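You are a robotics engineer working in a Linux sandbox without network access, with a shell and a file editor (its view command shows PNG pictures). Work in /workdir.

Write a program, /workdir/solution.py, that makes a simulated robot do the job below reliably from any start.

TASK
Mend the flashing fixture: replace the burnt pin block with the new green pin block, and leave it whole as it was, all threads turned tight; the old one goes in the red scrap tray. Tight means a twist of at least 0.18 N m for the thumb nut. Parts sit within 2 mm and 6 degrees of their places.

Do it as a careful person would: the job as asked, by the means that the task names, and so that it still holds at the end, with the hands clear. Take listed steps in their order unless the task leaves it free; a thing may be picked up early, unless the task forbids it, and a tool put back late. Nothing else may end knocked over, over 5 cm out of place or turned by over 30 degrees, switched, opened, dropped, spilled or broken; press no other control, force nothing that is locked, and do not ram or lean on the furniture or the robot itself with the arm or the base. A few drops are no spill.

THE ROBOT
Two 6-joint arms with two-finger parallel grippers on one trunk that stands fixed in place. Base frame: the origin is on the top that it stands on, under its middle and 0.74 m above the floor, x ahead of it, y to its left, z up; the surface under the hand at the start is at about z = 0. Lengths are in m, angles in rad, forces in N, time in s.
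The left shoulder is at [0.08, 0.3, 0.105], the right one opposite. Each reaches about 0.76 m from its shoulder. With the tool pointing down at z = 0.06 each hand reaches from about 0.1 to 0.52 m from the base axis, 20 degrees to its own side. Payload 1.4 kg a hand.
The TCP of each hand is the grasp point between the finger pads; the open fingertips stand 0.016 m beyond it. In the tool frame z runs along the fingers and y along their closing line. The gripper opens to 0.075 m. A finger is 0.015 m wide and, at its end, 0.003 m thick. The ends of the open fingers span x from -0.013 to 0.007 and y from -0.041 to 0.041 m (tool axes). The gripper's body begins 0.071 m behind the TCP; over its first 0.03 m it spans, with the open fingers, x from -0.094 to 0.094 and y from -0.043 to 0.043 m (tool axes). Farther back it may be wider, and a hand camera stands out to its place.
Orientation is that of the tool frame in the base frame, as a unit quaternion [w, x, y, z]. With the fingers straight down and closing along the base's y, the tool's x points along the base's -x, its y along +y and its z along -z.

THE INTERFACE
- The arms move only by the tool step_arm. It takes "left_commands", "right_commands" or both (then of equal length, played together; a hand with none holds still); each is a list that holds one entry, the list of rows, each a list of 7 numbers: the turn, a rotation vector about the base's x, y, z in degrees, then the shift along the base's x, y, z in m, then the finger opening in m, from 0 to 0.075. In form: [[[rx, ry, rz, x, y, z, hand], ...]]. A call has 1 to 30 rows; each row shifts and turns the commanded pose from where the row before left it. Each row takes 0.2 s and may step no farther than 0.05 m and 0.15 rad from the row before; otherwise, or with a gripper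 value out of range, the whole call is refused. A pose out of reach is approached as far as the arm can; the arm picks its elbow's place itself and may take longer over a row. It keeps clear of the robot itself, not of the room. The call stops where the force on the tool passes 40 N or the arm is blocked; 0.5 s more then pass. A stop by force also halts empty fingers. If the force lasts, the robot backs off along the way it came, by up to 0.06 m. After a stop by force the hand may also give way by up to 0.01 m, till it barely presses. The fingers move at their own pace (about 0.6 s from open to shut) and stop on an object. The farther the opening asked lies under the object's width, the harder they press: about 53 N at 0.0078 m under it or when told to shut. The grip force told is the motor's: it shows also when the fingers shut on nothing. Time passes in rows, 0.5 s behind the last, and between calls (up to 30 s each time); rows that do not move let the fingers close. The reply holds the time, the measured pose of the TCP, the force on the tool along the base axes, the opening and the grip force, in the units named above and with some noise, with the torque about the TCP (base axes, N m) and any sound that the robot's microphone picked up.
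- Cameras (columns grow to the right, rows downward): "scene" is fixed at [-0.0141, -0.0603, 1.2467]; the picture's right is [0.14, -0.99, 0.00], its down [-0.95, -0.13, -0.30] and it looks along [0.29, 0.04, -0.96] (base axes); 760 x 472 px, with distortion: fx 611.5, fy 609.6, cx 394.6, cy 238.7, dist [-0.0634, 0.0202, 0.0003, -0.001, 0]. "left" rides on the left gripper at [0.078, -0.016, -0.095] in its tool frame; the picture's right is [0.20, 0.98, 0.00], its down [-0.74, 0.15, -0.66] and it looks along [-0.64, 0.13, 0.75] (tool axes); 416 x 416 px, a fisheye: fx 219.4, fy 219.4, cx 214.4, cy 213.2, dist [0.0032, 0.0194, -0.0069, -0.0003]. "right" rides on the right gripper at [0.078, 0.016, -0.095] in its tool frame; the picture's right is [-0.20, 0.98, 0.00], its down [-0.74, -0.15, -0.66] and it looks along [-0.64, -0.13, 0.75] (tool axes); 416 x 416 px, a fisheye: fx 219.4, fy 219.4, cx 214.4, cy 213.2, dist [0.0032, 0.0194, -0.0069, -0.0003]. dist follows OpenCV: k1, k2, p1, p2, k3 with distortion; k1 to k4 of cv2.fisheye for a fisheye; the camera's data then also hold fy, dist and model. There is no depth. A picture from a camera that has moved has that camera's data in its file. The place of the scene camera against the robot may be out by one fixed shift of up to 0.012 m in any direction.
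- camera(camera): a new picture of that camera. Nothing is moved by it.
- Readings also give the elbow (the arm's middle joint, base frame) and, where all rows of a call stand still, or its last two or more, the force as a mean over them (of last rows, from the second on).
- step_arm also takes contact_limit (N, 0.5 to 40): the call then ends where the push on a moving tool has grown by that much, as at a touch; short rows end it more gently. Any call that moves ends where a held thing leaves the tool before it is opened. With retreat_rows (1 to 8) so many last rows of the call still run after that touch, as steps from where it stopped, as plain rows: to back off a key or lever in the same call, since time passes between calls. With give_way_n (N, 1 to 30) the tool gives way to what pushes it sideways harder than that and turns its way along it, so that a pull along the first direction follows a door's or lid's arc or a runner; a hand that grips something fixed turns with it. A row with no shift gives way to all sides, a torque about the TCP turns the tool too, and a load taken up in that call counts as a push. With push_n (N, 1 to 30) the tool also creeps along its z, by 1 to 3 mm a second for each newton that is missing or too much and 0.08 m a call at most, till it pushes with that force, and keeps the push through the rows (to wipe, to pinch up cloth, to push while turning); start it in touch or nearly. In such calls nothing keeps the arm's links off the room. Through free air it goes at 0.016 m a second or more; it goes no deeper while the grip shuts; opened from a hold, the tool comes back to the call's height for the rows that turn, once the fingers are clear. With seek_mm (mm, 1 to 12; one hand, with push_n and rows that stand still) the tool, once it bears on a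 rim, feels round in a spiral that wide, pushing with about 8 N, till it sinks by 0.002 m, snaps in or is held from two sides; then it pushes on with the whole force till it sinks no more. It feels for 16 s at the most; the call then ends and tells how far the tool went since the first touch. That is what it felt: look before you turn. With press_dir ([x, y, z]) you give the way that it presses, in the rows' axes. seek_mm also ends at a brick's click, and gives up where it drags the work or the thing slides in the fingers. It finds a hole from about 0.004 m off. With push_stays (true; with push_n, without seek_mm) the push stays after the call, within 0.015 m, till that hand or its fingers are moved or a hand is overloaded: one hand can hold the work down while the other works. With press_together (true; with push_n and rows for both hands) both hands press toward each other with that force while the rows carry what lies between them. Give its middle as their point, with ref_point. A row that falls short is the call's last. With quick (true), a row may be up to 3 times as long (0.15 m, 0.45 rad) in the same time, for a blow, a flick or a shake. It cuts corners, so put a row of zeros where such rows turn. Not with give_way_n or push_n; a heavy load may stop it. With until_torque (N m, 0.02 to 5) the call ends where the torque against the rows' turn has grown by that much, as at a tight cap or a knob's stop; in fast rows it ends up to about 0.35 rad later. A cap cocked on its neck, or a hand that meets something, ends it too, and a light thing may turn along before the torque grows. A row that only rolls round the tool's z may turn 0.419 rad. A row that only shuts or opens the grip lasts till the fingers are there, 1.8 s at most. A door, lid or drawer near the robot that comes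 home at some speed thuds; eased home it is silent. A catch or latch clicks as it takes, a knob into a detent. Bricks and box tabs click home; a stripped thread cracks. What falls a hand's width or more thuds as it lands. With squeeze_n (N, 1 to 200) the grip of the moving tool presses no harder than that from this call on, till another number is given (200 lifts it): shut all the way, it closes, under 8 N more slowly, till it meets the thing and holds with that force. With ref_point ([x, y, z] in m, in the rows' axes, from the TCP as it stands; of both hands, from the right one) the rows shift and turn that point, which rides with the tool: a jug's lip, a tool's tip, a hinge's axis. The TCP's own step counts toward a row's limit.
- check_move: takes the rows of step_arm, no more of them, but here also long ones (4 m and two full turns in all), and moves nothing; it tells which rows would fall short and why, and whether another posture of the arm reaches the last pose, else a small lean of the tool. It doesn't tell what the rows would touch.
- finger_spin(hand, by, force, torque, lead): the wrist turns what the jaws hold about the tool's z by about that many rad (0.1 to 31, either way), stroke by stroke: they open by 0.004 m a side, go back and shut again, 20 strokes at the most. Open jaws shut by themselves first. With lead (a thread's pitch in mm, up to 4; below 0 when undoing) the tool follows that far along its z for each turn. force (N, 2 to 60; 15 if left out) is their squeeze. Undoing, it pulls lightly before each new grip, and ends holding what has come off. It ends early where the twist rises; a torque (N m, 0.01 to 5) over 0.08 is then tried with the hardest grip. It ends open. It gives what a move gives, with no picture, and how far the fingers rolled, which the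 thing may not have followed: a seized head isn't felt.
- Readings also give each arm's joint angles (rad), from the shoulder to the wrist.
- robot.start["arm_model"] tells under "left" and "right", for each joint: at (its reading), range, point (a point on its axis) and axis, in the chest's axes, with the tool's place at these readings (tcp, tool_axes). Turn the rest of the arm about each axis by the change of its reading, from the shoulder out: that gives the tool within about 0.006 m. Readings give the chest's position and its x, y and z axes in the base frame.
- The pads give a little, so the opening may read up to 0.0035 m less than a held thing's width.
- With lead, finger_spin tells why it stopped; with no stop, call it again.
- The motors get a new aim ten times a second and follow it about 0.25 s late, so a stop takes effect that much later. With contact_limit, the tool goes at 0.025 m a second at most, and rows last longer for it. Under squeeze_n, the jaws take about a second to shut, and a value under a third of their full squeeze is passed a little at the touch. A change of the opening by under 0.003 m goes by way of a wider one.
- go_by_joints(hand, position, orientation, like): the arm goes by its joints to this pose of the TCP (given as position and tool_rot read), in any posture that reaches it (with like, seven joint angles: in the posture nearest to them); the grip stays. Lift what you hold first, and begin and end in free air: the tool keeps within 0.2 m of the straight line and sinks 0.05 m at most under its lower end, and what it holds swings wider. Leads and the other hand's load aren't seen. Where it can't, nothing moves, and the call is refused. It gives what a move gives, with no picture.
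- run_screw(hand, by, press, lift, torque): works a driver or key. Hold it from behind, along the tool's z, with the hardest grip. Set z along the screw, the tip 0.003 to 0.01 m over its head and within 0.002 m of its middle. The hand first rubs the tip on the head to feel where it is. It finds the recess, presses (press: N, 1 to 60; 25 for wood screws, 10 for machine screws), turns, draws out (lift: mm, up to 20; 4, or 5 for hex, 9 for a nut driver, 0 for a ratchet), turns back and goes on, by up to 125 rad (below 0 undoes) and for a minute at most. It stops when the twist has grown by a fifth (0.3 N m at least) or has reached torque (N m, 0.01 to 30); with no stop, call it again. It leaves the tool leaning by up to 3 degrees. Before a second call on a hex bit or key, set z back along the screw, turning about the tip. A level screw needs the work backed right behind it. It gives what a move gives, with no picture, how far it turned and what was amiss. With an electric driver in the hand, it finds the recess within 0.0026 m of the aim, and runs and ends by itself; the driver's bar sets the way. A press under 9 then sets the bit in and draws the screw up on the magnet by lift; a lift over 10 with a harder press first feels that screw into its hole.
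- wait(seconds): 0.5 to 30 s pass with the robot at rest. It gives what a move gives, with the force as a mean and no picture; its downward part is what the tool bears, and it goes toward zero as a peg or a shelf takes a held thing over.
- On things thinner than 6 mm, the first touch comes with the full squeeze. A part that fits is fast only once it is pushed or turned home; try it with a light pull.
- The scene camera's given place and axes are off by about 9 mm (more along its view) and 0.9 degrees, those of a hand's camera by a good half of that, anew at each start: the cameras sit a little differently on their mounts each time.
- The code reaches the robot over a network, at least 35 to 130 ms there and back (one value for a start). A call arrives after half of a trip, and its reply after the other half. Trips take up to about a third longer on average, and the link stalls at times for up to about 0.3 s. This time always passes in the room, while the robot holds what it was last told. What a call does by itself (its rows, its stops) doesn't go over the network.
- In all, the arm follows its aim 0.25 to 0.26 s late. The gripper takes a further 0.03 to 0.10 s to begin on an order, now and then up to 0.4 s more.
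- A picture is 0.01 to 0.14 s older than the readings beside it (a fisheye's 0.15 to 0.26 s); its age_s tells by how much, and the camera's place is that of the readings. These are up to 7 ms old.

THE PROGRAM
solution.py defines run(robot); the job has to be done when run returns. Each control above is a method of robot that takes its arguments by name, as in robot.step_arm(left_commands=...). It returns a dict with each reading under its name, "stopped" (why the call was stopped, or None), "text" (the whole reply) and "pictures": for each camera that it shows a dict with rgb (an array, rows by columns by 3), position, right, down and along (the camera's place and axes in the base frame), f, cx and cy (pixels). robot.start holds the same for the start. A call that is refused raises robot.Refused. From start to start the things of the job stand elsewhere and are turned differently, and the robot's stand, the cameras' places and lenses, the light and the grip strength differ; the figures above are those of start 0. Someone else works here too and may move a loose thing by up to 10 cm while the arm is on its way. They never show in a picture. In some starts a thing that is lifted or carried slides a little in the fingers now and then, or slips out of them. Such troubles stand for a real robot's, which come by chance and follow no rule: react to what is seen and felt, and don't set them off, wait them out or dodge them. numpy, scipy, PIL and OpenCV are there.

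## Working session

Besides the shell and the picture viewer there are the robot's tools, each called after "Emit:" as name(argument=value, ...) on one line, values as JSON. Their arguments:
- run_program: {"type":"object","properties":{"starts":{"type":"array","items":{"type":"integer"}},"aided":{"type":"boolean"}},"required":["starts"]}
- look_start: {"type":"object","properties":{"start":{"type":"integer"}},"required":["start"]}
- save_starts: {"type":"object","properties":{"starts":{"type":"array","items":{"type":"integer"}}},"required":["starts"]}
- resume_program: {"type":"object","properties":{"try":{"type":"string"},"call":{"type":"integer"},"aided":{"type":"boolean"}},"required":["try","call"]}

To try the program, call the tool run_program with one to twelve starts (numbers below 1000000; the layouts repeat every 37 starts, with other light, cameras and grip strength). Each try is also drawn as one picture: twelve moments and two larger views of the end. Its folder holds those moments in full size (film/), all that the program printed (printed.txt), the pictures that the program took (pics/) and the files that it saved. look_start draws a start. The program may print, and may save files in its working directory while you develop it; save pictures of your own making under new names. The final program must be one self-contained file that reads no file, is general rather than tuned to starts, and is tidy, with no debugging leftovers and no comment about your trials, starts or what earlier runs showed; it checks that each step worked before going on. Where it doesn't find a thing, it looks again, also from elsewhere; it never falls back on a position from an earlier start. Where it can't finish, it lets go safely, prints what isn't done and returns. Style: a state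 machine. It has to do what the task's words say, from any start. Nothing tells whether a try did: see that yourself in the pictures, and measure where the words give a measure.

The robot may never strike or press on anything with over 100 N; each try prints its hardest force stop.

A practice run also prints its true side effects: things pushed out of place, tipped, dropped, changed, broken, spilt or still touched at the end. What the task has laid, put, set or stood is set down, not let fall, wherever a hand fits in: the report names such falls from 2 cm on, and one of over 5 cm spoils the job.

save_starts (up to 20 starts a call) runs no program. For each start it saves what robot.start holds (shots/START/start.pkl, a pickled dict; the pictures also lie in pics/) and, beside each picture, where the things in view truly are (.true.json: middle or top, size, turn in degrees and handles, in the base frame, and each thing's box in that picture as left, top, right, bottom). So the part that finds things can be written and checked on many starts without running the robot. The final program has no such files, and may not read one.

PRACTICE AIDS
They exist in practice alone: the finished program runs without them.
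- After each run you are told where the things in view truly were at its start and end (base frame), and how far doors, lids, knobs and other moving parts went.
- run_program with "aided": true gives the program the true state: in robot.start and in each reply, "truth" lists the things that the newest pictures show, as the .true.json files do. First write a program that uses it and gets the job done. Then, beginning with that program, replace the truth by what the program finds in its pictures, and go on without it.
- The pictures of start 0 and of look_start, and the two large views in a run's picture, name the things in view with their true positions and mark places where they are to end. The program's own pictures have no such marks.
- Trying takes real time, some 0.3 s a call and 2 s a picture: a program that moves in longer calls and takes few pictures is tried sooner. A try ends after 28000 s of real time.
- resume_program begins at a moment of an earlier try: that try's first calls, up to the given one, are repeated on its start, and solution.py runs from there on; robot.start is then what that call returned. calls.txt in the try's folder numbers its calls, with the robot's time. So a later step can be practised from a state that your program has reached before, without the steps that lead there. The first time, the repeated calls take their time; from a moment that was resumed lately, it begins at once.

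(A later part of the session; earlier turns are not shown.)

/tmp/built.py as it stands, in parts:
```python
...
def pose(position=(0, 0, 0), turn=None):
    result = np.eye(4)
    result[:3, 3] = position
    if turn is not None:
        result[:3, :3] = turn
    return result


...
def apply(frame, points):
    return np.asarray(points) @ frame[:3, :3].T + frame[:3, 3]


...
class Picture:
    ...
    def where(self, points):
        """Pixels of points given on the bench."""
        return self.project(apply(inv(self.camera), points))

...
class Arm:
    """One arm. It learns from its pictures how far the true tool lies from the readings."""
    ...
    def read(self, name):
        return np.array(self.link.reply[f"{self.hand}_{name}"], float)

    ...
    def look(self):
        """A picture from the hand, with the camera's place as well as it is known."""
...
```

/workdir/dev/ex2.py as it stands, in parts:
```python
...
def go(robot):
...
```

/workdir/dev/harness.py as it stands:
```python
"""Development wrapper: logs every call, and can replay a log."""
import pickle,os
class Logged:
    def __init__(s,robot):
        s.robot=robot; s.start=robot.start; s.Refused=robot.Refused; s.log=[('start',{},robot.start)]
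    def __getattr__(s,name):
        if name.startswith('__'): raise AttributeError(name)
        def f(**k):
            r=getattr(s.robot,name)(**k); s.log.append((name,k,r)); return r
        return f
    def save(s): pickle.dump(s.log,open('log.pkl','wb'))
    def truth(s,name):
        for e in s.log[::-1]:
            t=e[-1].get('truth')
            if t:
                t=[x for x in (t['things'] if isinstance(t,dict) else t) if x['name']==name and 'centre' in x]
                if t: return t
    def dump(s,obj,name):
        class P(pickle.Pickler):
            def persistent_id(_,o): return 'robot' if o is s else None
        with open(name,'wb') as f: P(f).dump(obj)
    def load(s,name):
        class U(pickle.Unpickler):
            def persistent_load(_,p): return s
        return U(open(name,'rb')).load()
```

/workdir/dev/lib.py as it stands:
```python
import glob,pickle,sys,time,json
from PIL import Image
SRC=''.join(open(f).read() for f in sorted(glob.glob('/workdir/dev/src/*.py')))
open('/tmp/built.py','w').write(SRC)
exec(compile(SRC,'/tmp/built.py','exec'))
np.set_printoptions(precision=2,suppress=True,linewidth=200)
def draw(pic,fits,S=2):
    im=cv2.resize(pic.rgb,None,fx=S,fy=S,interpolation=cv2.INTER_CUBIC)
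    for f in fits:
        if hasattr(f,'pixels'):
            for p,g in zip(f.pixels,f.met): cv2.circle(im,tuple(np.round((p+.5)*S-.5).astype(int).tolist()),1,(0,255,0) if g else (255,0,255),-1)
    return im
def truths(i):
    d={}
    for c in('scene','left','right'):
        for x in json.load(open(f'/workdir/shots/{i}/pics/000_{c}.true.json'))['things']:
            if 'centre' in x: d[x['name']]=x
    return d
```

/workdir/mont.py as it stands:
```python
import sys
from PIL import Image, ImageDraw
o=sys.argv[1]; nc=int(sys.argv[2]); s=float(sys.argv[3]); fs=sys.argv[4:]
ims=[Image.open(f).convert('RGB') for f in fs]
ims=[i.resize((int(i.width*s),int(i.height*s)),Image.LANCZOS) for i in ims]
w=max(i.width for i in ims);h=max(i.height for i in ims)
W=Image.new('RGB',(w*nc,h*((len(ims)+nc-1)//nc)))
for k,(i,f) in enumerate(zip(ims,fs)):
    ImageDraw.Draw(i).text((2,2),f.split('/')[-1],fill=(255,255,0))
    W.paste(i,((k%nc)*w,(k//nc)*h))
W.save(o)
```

View /workdir/v/a.png

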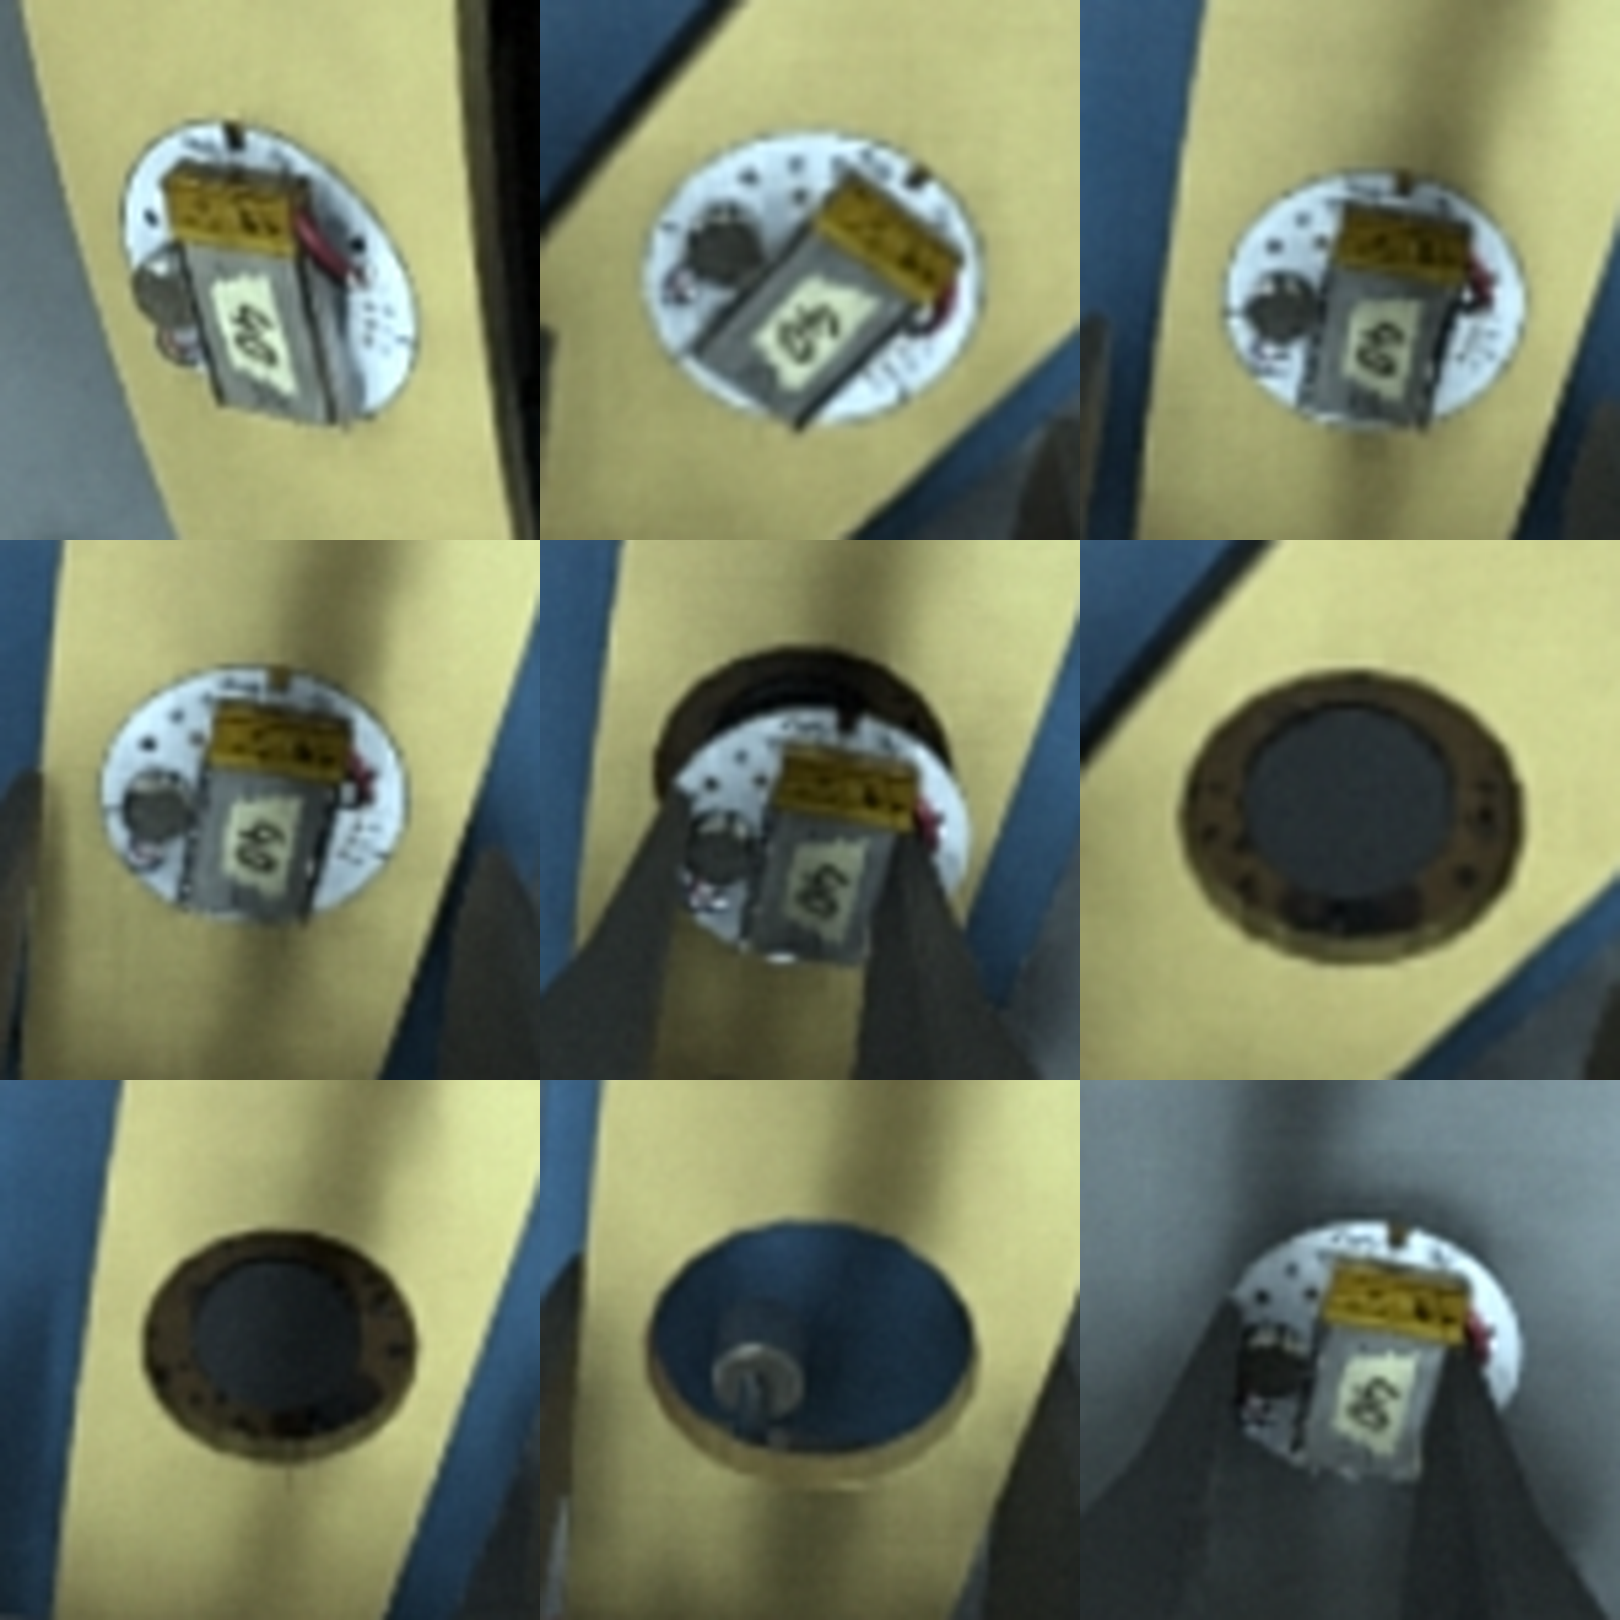

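View /workdir/v/b.png

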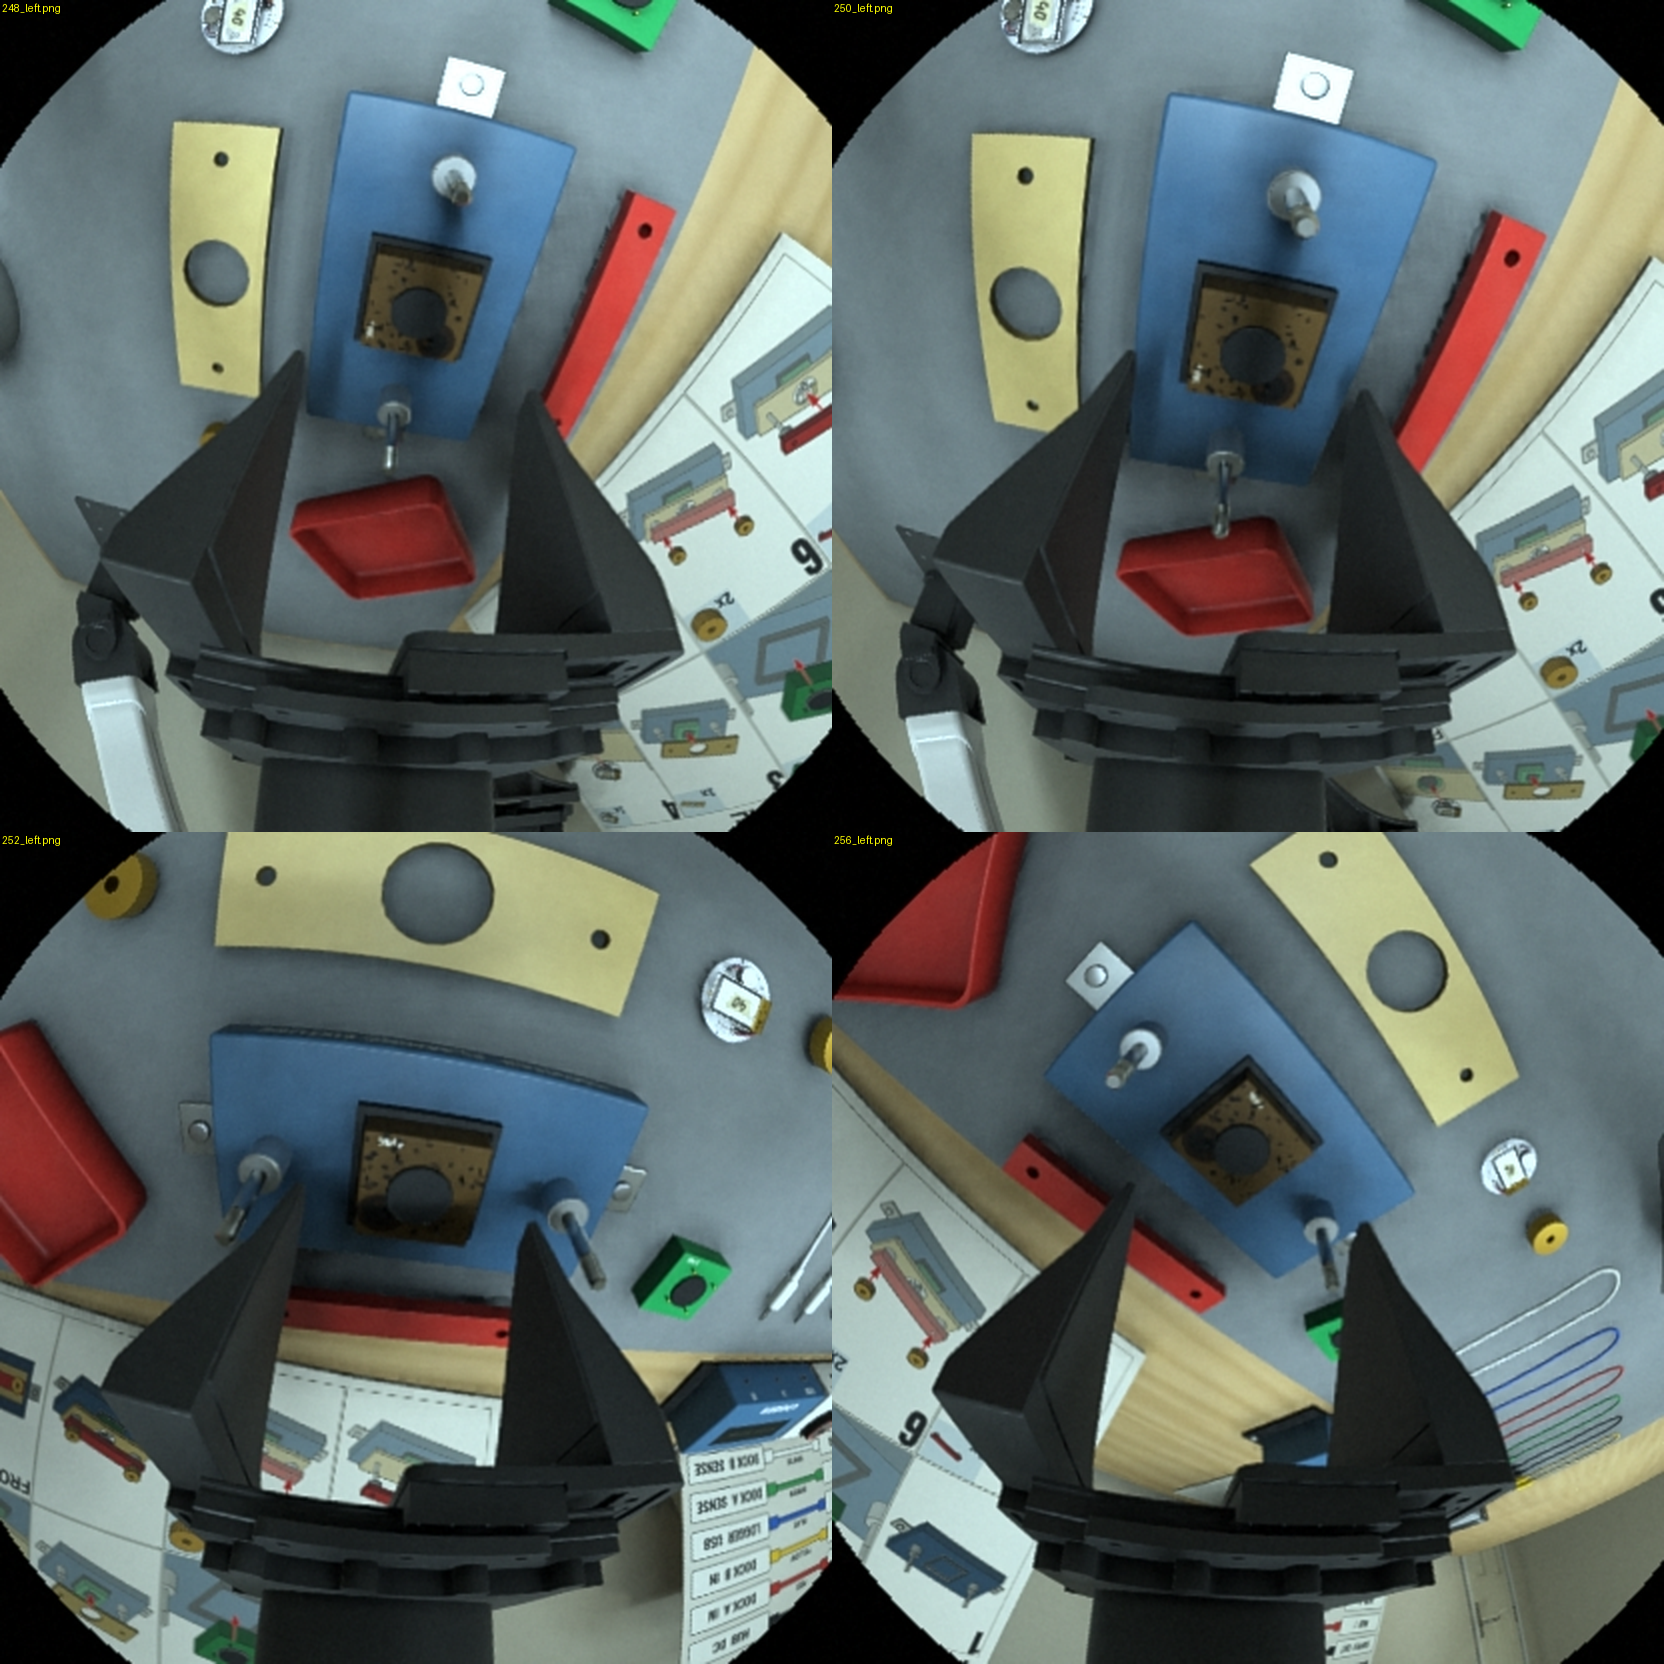

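```bash
cd /workdir/dev; cat >> harness.py <<'EOF'
class Replay:
    """Plays a log back, whatever is asked."""
    class Refused(Exception): pass
    def __init__(s,path): s.log=pickle.load(open(path,'rb')); s.start=s.log[0][2]; s.i=0
    def __getattr__(s,name):
        if name.startswith('__'): raise AttributeError(name)
        def f(**k):
            s.i+=1; assert s.log[s.i][0]==name,(s.i,name,s.log[s.i][0]); return s.log[s.i][2]
        return f
EOF
cp ex2.py old/ex2_disassemble.py
cat > r1.py <<'EOF'
import os,io,contextlib; os.chdir('/tmp')
import lib,ex2
from lib import *; from harness import *
pics=[]; look=Arm.look
def lk(s):
    p=look(s); p.call=rp.i; p.mount=s.mount; p.opening=float(s.read('opening')); p.hand=s.hand; p.truth=rp.log[rp.i][2]['truth']; pics.append(p); return p
Arm.look=lk
rp=Replay('/workdir/runs/012_start1/log.pkl'); r=Logged(rp)
with contextlib.redirect_stdout(io.StringIO()): ex2.go(r)
F=r.load('state2.pkl')[2]
names=sorted(os.listdir('/workdir/runs/012_start1/pics')); names=[n[:3] for n in names if n.endswith('png')]
pickle.dump((F,dict(zip(map(int,names),pics))),open('/workdir/dev/p12.pkl','wb')); print(len(pics),len(names),F)
EOF
python r1.py
cat >> lib.py <<'EOF'
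def topview(pic,frame,half,z,res=.0001):
    """base +x up, base +y left"""
    t=np.arange(half,-half,-res); g=np.stack(np.meshgrid(t,t,[z],indexing='ij'),-1)[:,:,0]
    px=pic.where(apply(frame,g)).astype(np.float32)
    im=cv2.remap(pic.rgb,px[...,0],px[...,1],cv2.INTER_CUBIC)
    return im
def grid(im,half,step=.005):
    im=im.copy(); n=len(im)
    for v in np.arange(-20,21)*step:
        k=int(round((half-v)/(2*half)*n))
        if 0<=k<n: im[k,::6]=im[::6,k]=(255,0,0) if abs(v)<1e-9 else (0,255,255)
    return im
def sheet(ims,cols,out='/workdir/v/a.png'):
    h=max(i.shape[0] for i in ims); w=max(i.shape[1] for i in ims); W=np.zeros((h*((len(ims)+cols-1)//cols),w*cols,3),np.uint8)
    for k,i in enumerate(ims): W[h*(k//cols):h*(k//cols)+i.shape[0],w*(k%cols):w*(k%cols)+i.shape[1]]=i
    Image.fromarray(W).save(out)
EOF
cat > m1.py <<'EOF'
from lib import *
F,P=pickle.load(open('p12.pkl','rb'))
ims=[]
for n,z in((250,.032),(252,.032),(254,.032),(256,.032),(193,.0395),(189,.0395),(179,.0395),(200,.0395),(193,.045),(189,.045),(179,.045),(200,.045)):
    ims.append(grid(np.clip(topview(P[n],F,.03,z,.00015)*(1.6 if n>240 else 1.),0,255).astype(np.uint8),.03))
sheet(ims,4)
EOF
python m1.py
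```

```text
50 51 [[ 1.   -0.    0.    0.29]
 [ 0.    1.    0.    0.04]
 [ 0.    0.    1.    0.  ]
 [ 0.    0.    0.    1.  ]]Traceback (most recent call last):
  File "/workdir/dev/m1.py", line 5, in <module>
    ims.append(grid(np.clip(topview(P[n],F,.03,z,.00015)*(1.6 if n>240 else 1.),0,255).astype(np.uint8),.03))
                                    ~^^^
KeyError: 256
```

View /workdir/v/a.png

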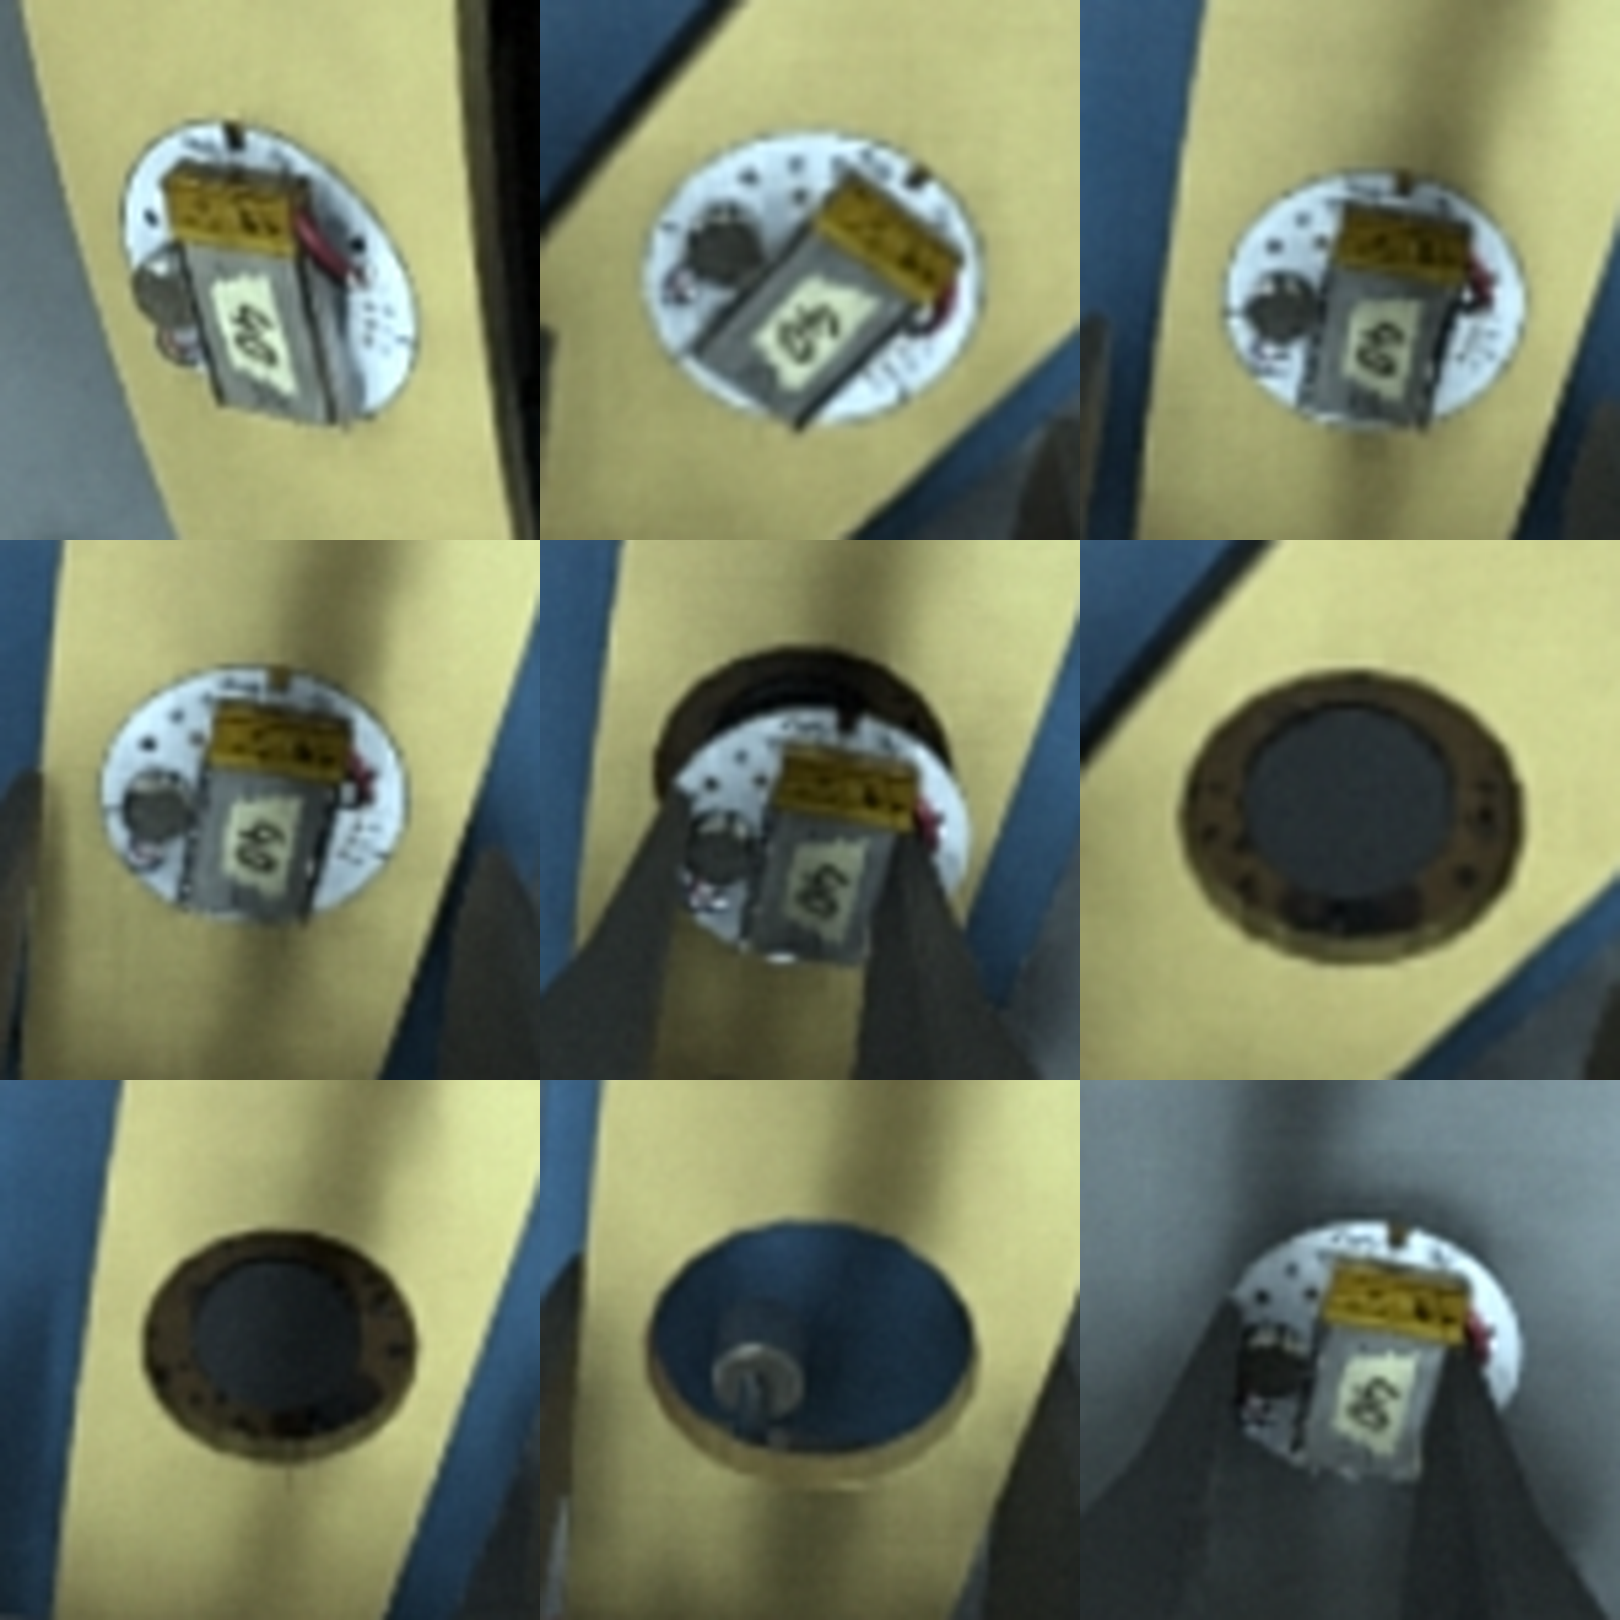

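```bash
cd /workdir/dev; sed -i 's/zip(map(int,names),pics)/zip(map(int,names[1:]),pics)/' r1.py; python r1.py >/dev/null; python m1.py
```

```text
(no output)
```

View /workdir/v/a.png

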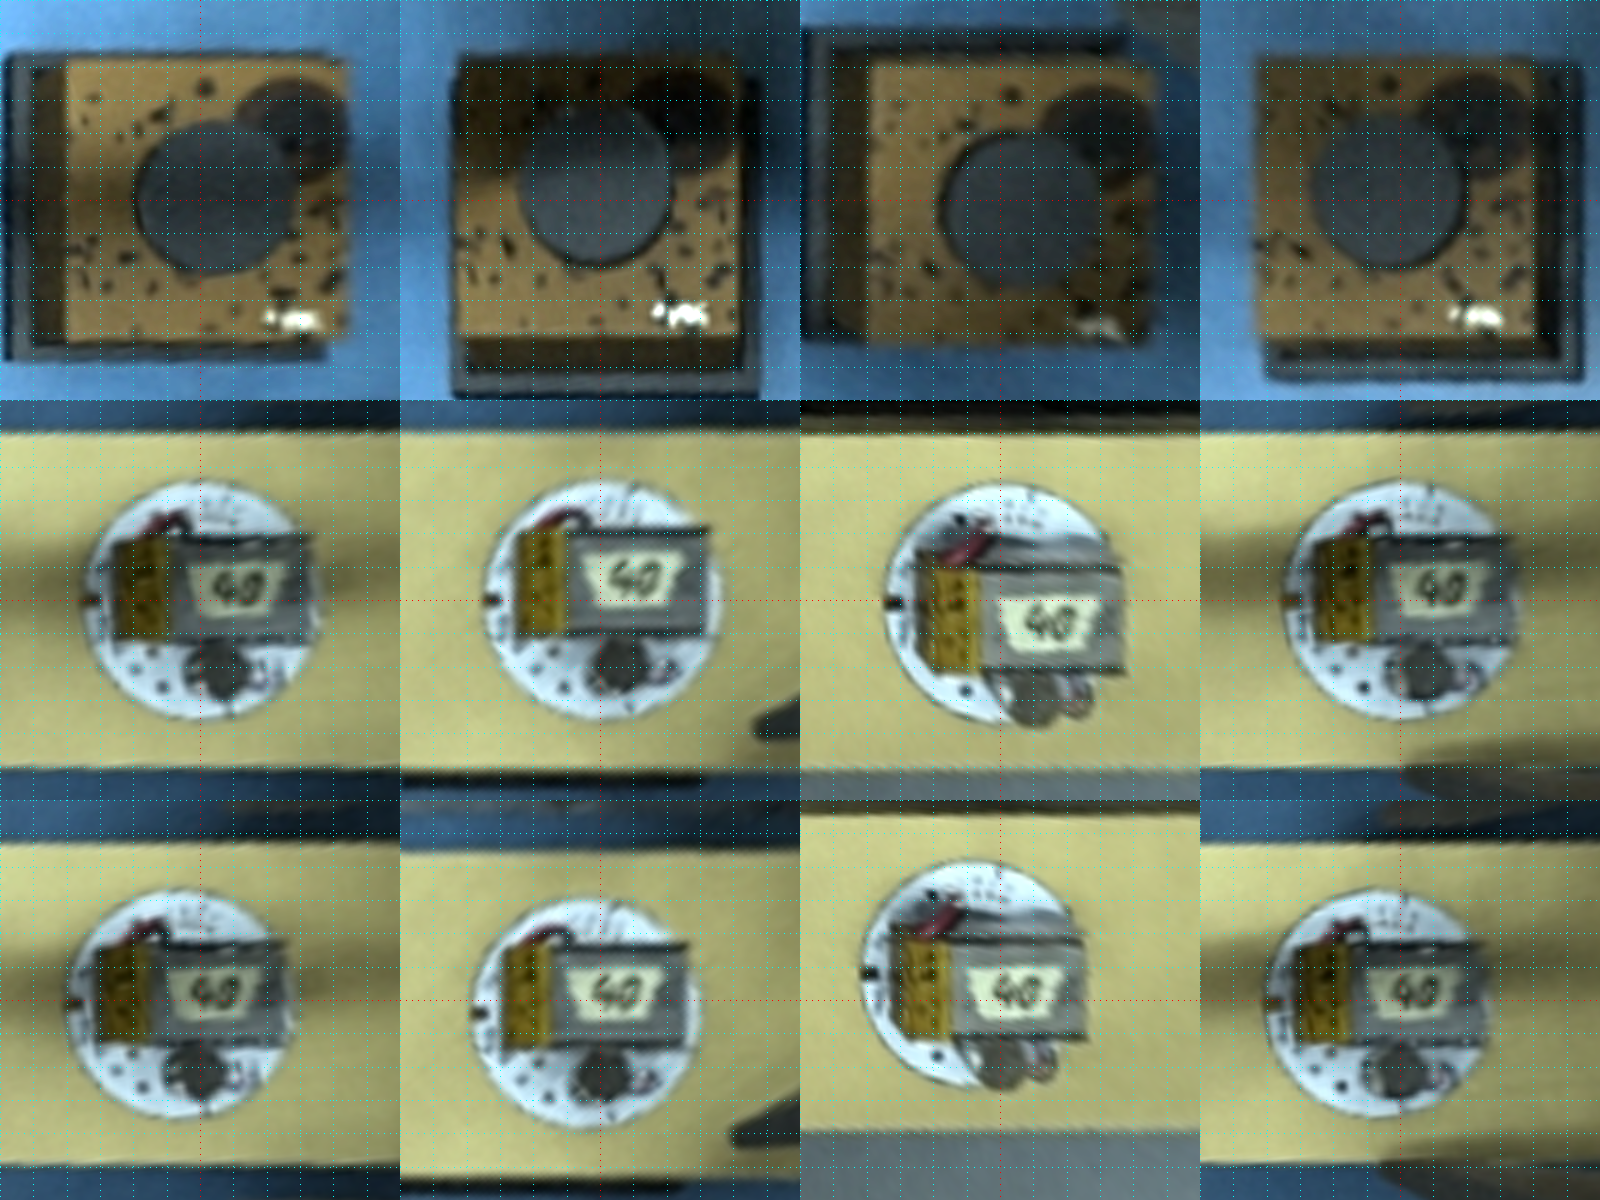

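```bash
cd /workdir/dev; cat > m1.py <<'EOF'
from lib import *
F,P=pickle.load(open('p12.pkl','rb'))
ims=[]
for n,x,y,z,h in((250,0,.056,.034,.012),(252,0,.056,.034,.012),(250,0,.056,.071,.012),(252,0,.056,.071,.012),
   (207,0,.056,.040,.012),(219,0,.056,.040,.012),(207,0,.056,.071,.012),(219,0,.056,.071,.012),
   (252,-.098,.045,.006,.012),(256,-.098,-.067,.006,.012),(252,-.098,-.011,.006,.024),(219,0,0,.040,.024),
   (207,.087,.057,.019,.016),(250,.087,.057,.019,.016),(189,.043,.154,.015,.032),(219,.043,.154,.015,.032)):
    ims.append(grid(topview(P[n],F@pose([x,y,0]),h,z,h/200),h,.002 if h<.02 else .005))
sheet(ims,4)
EOF
python m1.py
```

```text
(no output)
```

View /workdir/v/a.png

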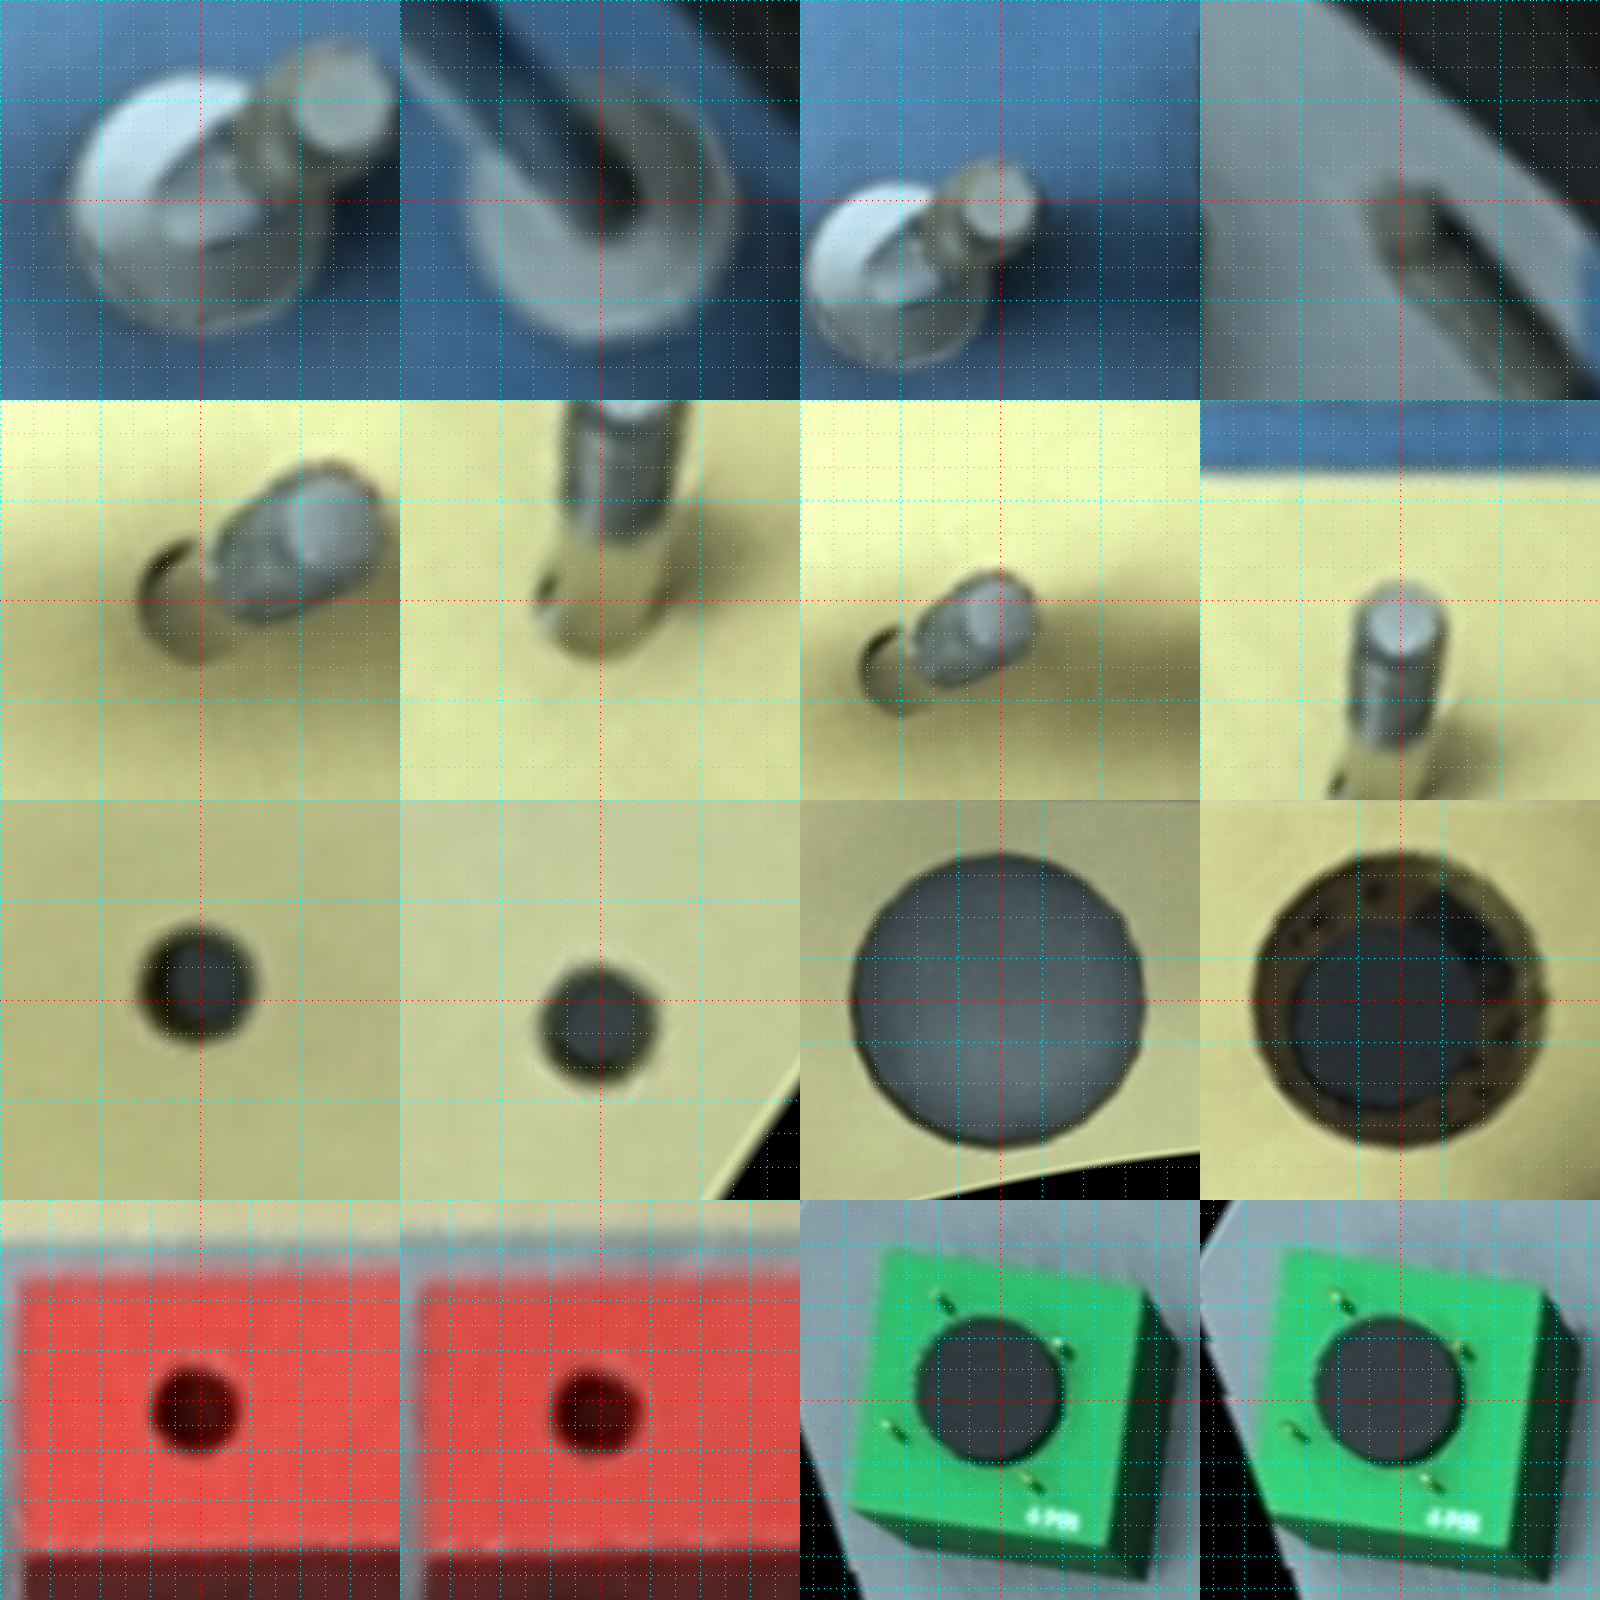

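```bash
cd /workdir/dev; python - <<'EOF'
from lib import *
for i in range(27):
    t=truths(i); F=t['nest plate']['centre']; g=t.get('green pin block'); r=t.get('red scrap tray'); l=t.get('fixture leaflet')
    print(i,F[:2],'G',g and (g['centre'][:2],g['yaw']),'T',r and (r['centre'][:2],r['yaw']),'L',l and (l['centre'],l['yaw'],l['tilt']))
print(l, truths(1).get('fixture leaflet'))
names=set()
for i in range(27): names|=set(truths(i))
print(names)
for i in (0,1,2):
  for k,v in truths(i).items():
    if 'plug' not in k and 'lead' not in k and v['centre'][0]>.42: print(i,k,v['centre'],v.get('size'),v.get('foot_top_z'))
EOF
ls ../runs/012_start1/film; python ../mont.py ../v/a.png 1 1 ../runs/012_start1/film.png
```

```text
0 [0.35, -0.01] G ([0.375, 0.138], 143.0) T ([0.369, -0.185], -98.0) L None
1 [0.3, 0.04] G ([0.343, 0.194], -99.0) T ([0.32, -0.156], -59.0) L None
2 [0.3, -0.01] G ([0.399, 0.057], -17.0) T None L None
3 [0.3, 0.04] G ([0.246, 0.205], -117.0) T ([0.29, -0.193], -74.0) L None
4 [0.35, -0.06] G ([0.38, 0.086], 32.0) T ([0.372, -0.277], -99.0) L None
5 [0.3, 0.04] G ([0.327, 0.204], 120.0) T ([0.39, -0.157], -98.0) L None
6 [0.35, 0.04] G ([0.185, 0.172], 36.0) T ([0.284, -0.136], -117.0) L None
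7 [0.3, -0.01] G ([0.215, -0.194], -18.0) T ([0.398, -0.191], -74.0) L None
8 [0.3, 0.04] G ([0.369, 0.213], -72.0) T ([0.245, -0.163], -106.0) L None
9 [0.35, 0.04] G ([0.285, 0.195], -172.0) T ([0.269, -0.155], -57.0) L None
10 [0.3, 0.04] G ([0.4, 0.025], 149.0) T ([0.272, -0.142], -122.0) L None
11 [0.35, 0.04] G ([0.451, 0.178], -25.0) T ([0.371, -0.193], -53.0) L None
12 [0.35, -0.01] G ([0.448, 0.176], -19.0) T ([0.335, -0.196], -83.0) L None
13 [0.35, 0.04] G ([0.249, 0.211], -135.0) T ([0.298, -0.176], -59.0) L None
14 [0.3, 0.04] G ([0.367, -0.055], 164.0) T ([0.258, -0.158], -100.0) L None
15 [0.35, -0.01] G ([0.334, 0.152], -129.0) T ([0.374, -0.182], -89.0) L None
16 [0.3, -0.06] G ([0.308, 0.113], 103.0) T ([0.29, -0.233], -91.0) L None
17 [0.3, 0.04] G ([0.173, 0.227], 19.0) T ([0.321, -0.166], -120.0) L None
18 [0.35, -0.01] G ([0.372, 0.149], 109.0) T ([0.41, -0.192], -74.0) L None
19 [0.3, 0.04] G ([0.154, 0.09], -65.0) T ([0.312, -0.167], -90.0) L None
20 [0.35, 0.04] G ([0.358, 0.212], -161.0) T ([0.436, -0.168], -118.0) L None
21 [0.3, -0.01] G ([0.42, -0.108], 40.0) T ([0.345, -0.241], -90.0) L None
22 [0.3, 0.04] G ([0.361, 0.174], 103.0) T ([0.288, -0.173], -86.0) L None
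23 [0.3, 0.04] G ([0.385, 0.045], 153.0) T ([0.287, -0.167], -121.0) L None
24 [0.35, -0.06] G ([0.26, -0.153], 73.0) T ([0.375, -0.287], -81.0) L None
25 [0.3, 0.04] G ([0.349, 0.192], -41.0) T ([0.302, -0.142], -74.0) L None
26 [0.35, 0.04] G ([0.389, 0.223], -6.0) T ([0.352, -0.157], -124.0) L None
None None
{'blue plug', 'reference board', 'white plug', 'nest plate', 'docked watch head', 'red bridge', 'red plug', 'burnt pin block', 'white lead', 'green pin block', 'thumb nut', 'blue lead', 'red scrap tray'}
1 docked watch head [0.469, 0.47, 0.051] [0.039, 0.039, 0.01] [0.046, 0.057]
2 docked watch head [0.469, 0.42, 0.051] [0.039, 0.039, 0.01] [0.046, 0.057]
00_363s.png
01_384s.png
02_432s.png
03_481s.png
04_528s.png
05_574s.png
06_672s.png
07_721s.png
08_769s.png
09_810s.png
10_853s.png
11_887s.png
```

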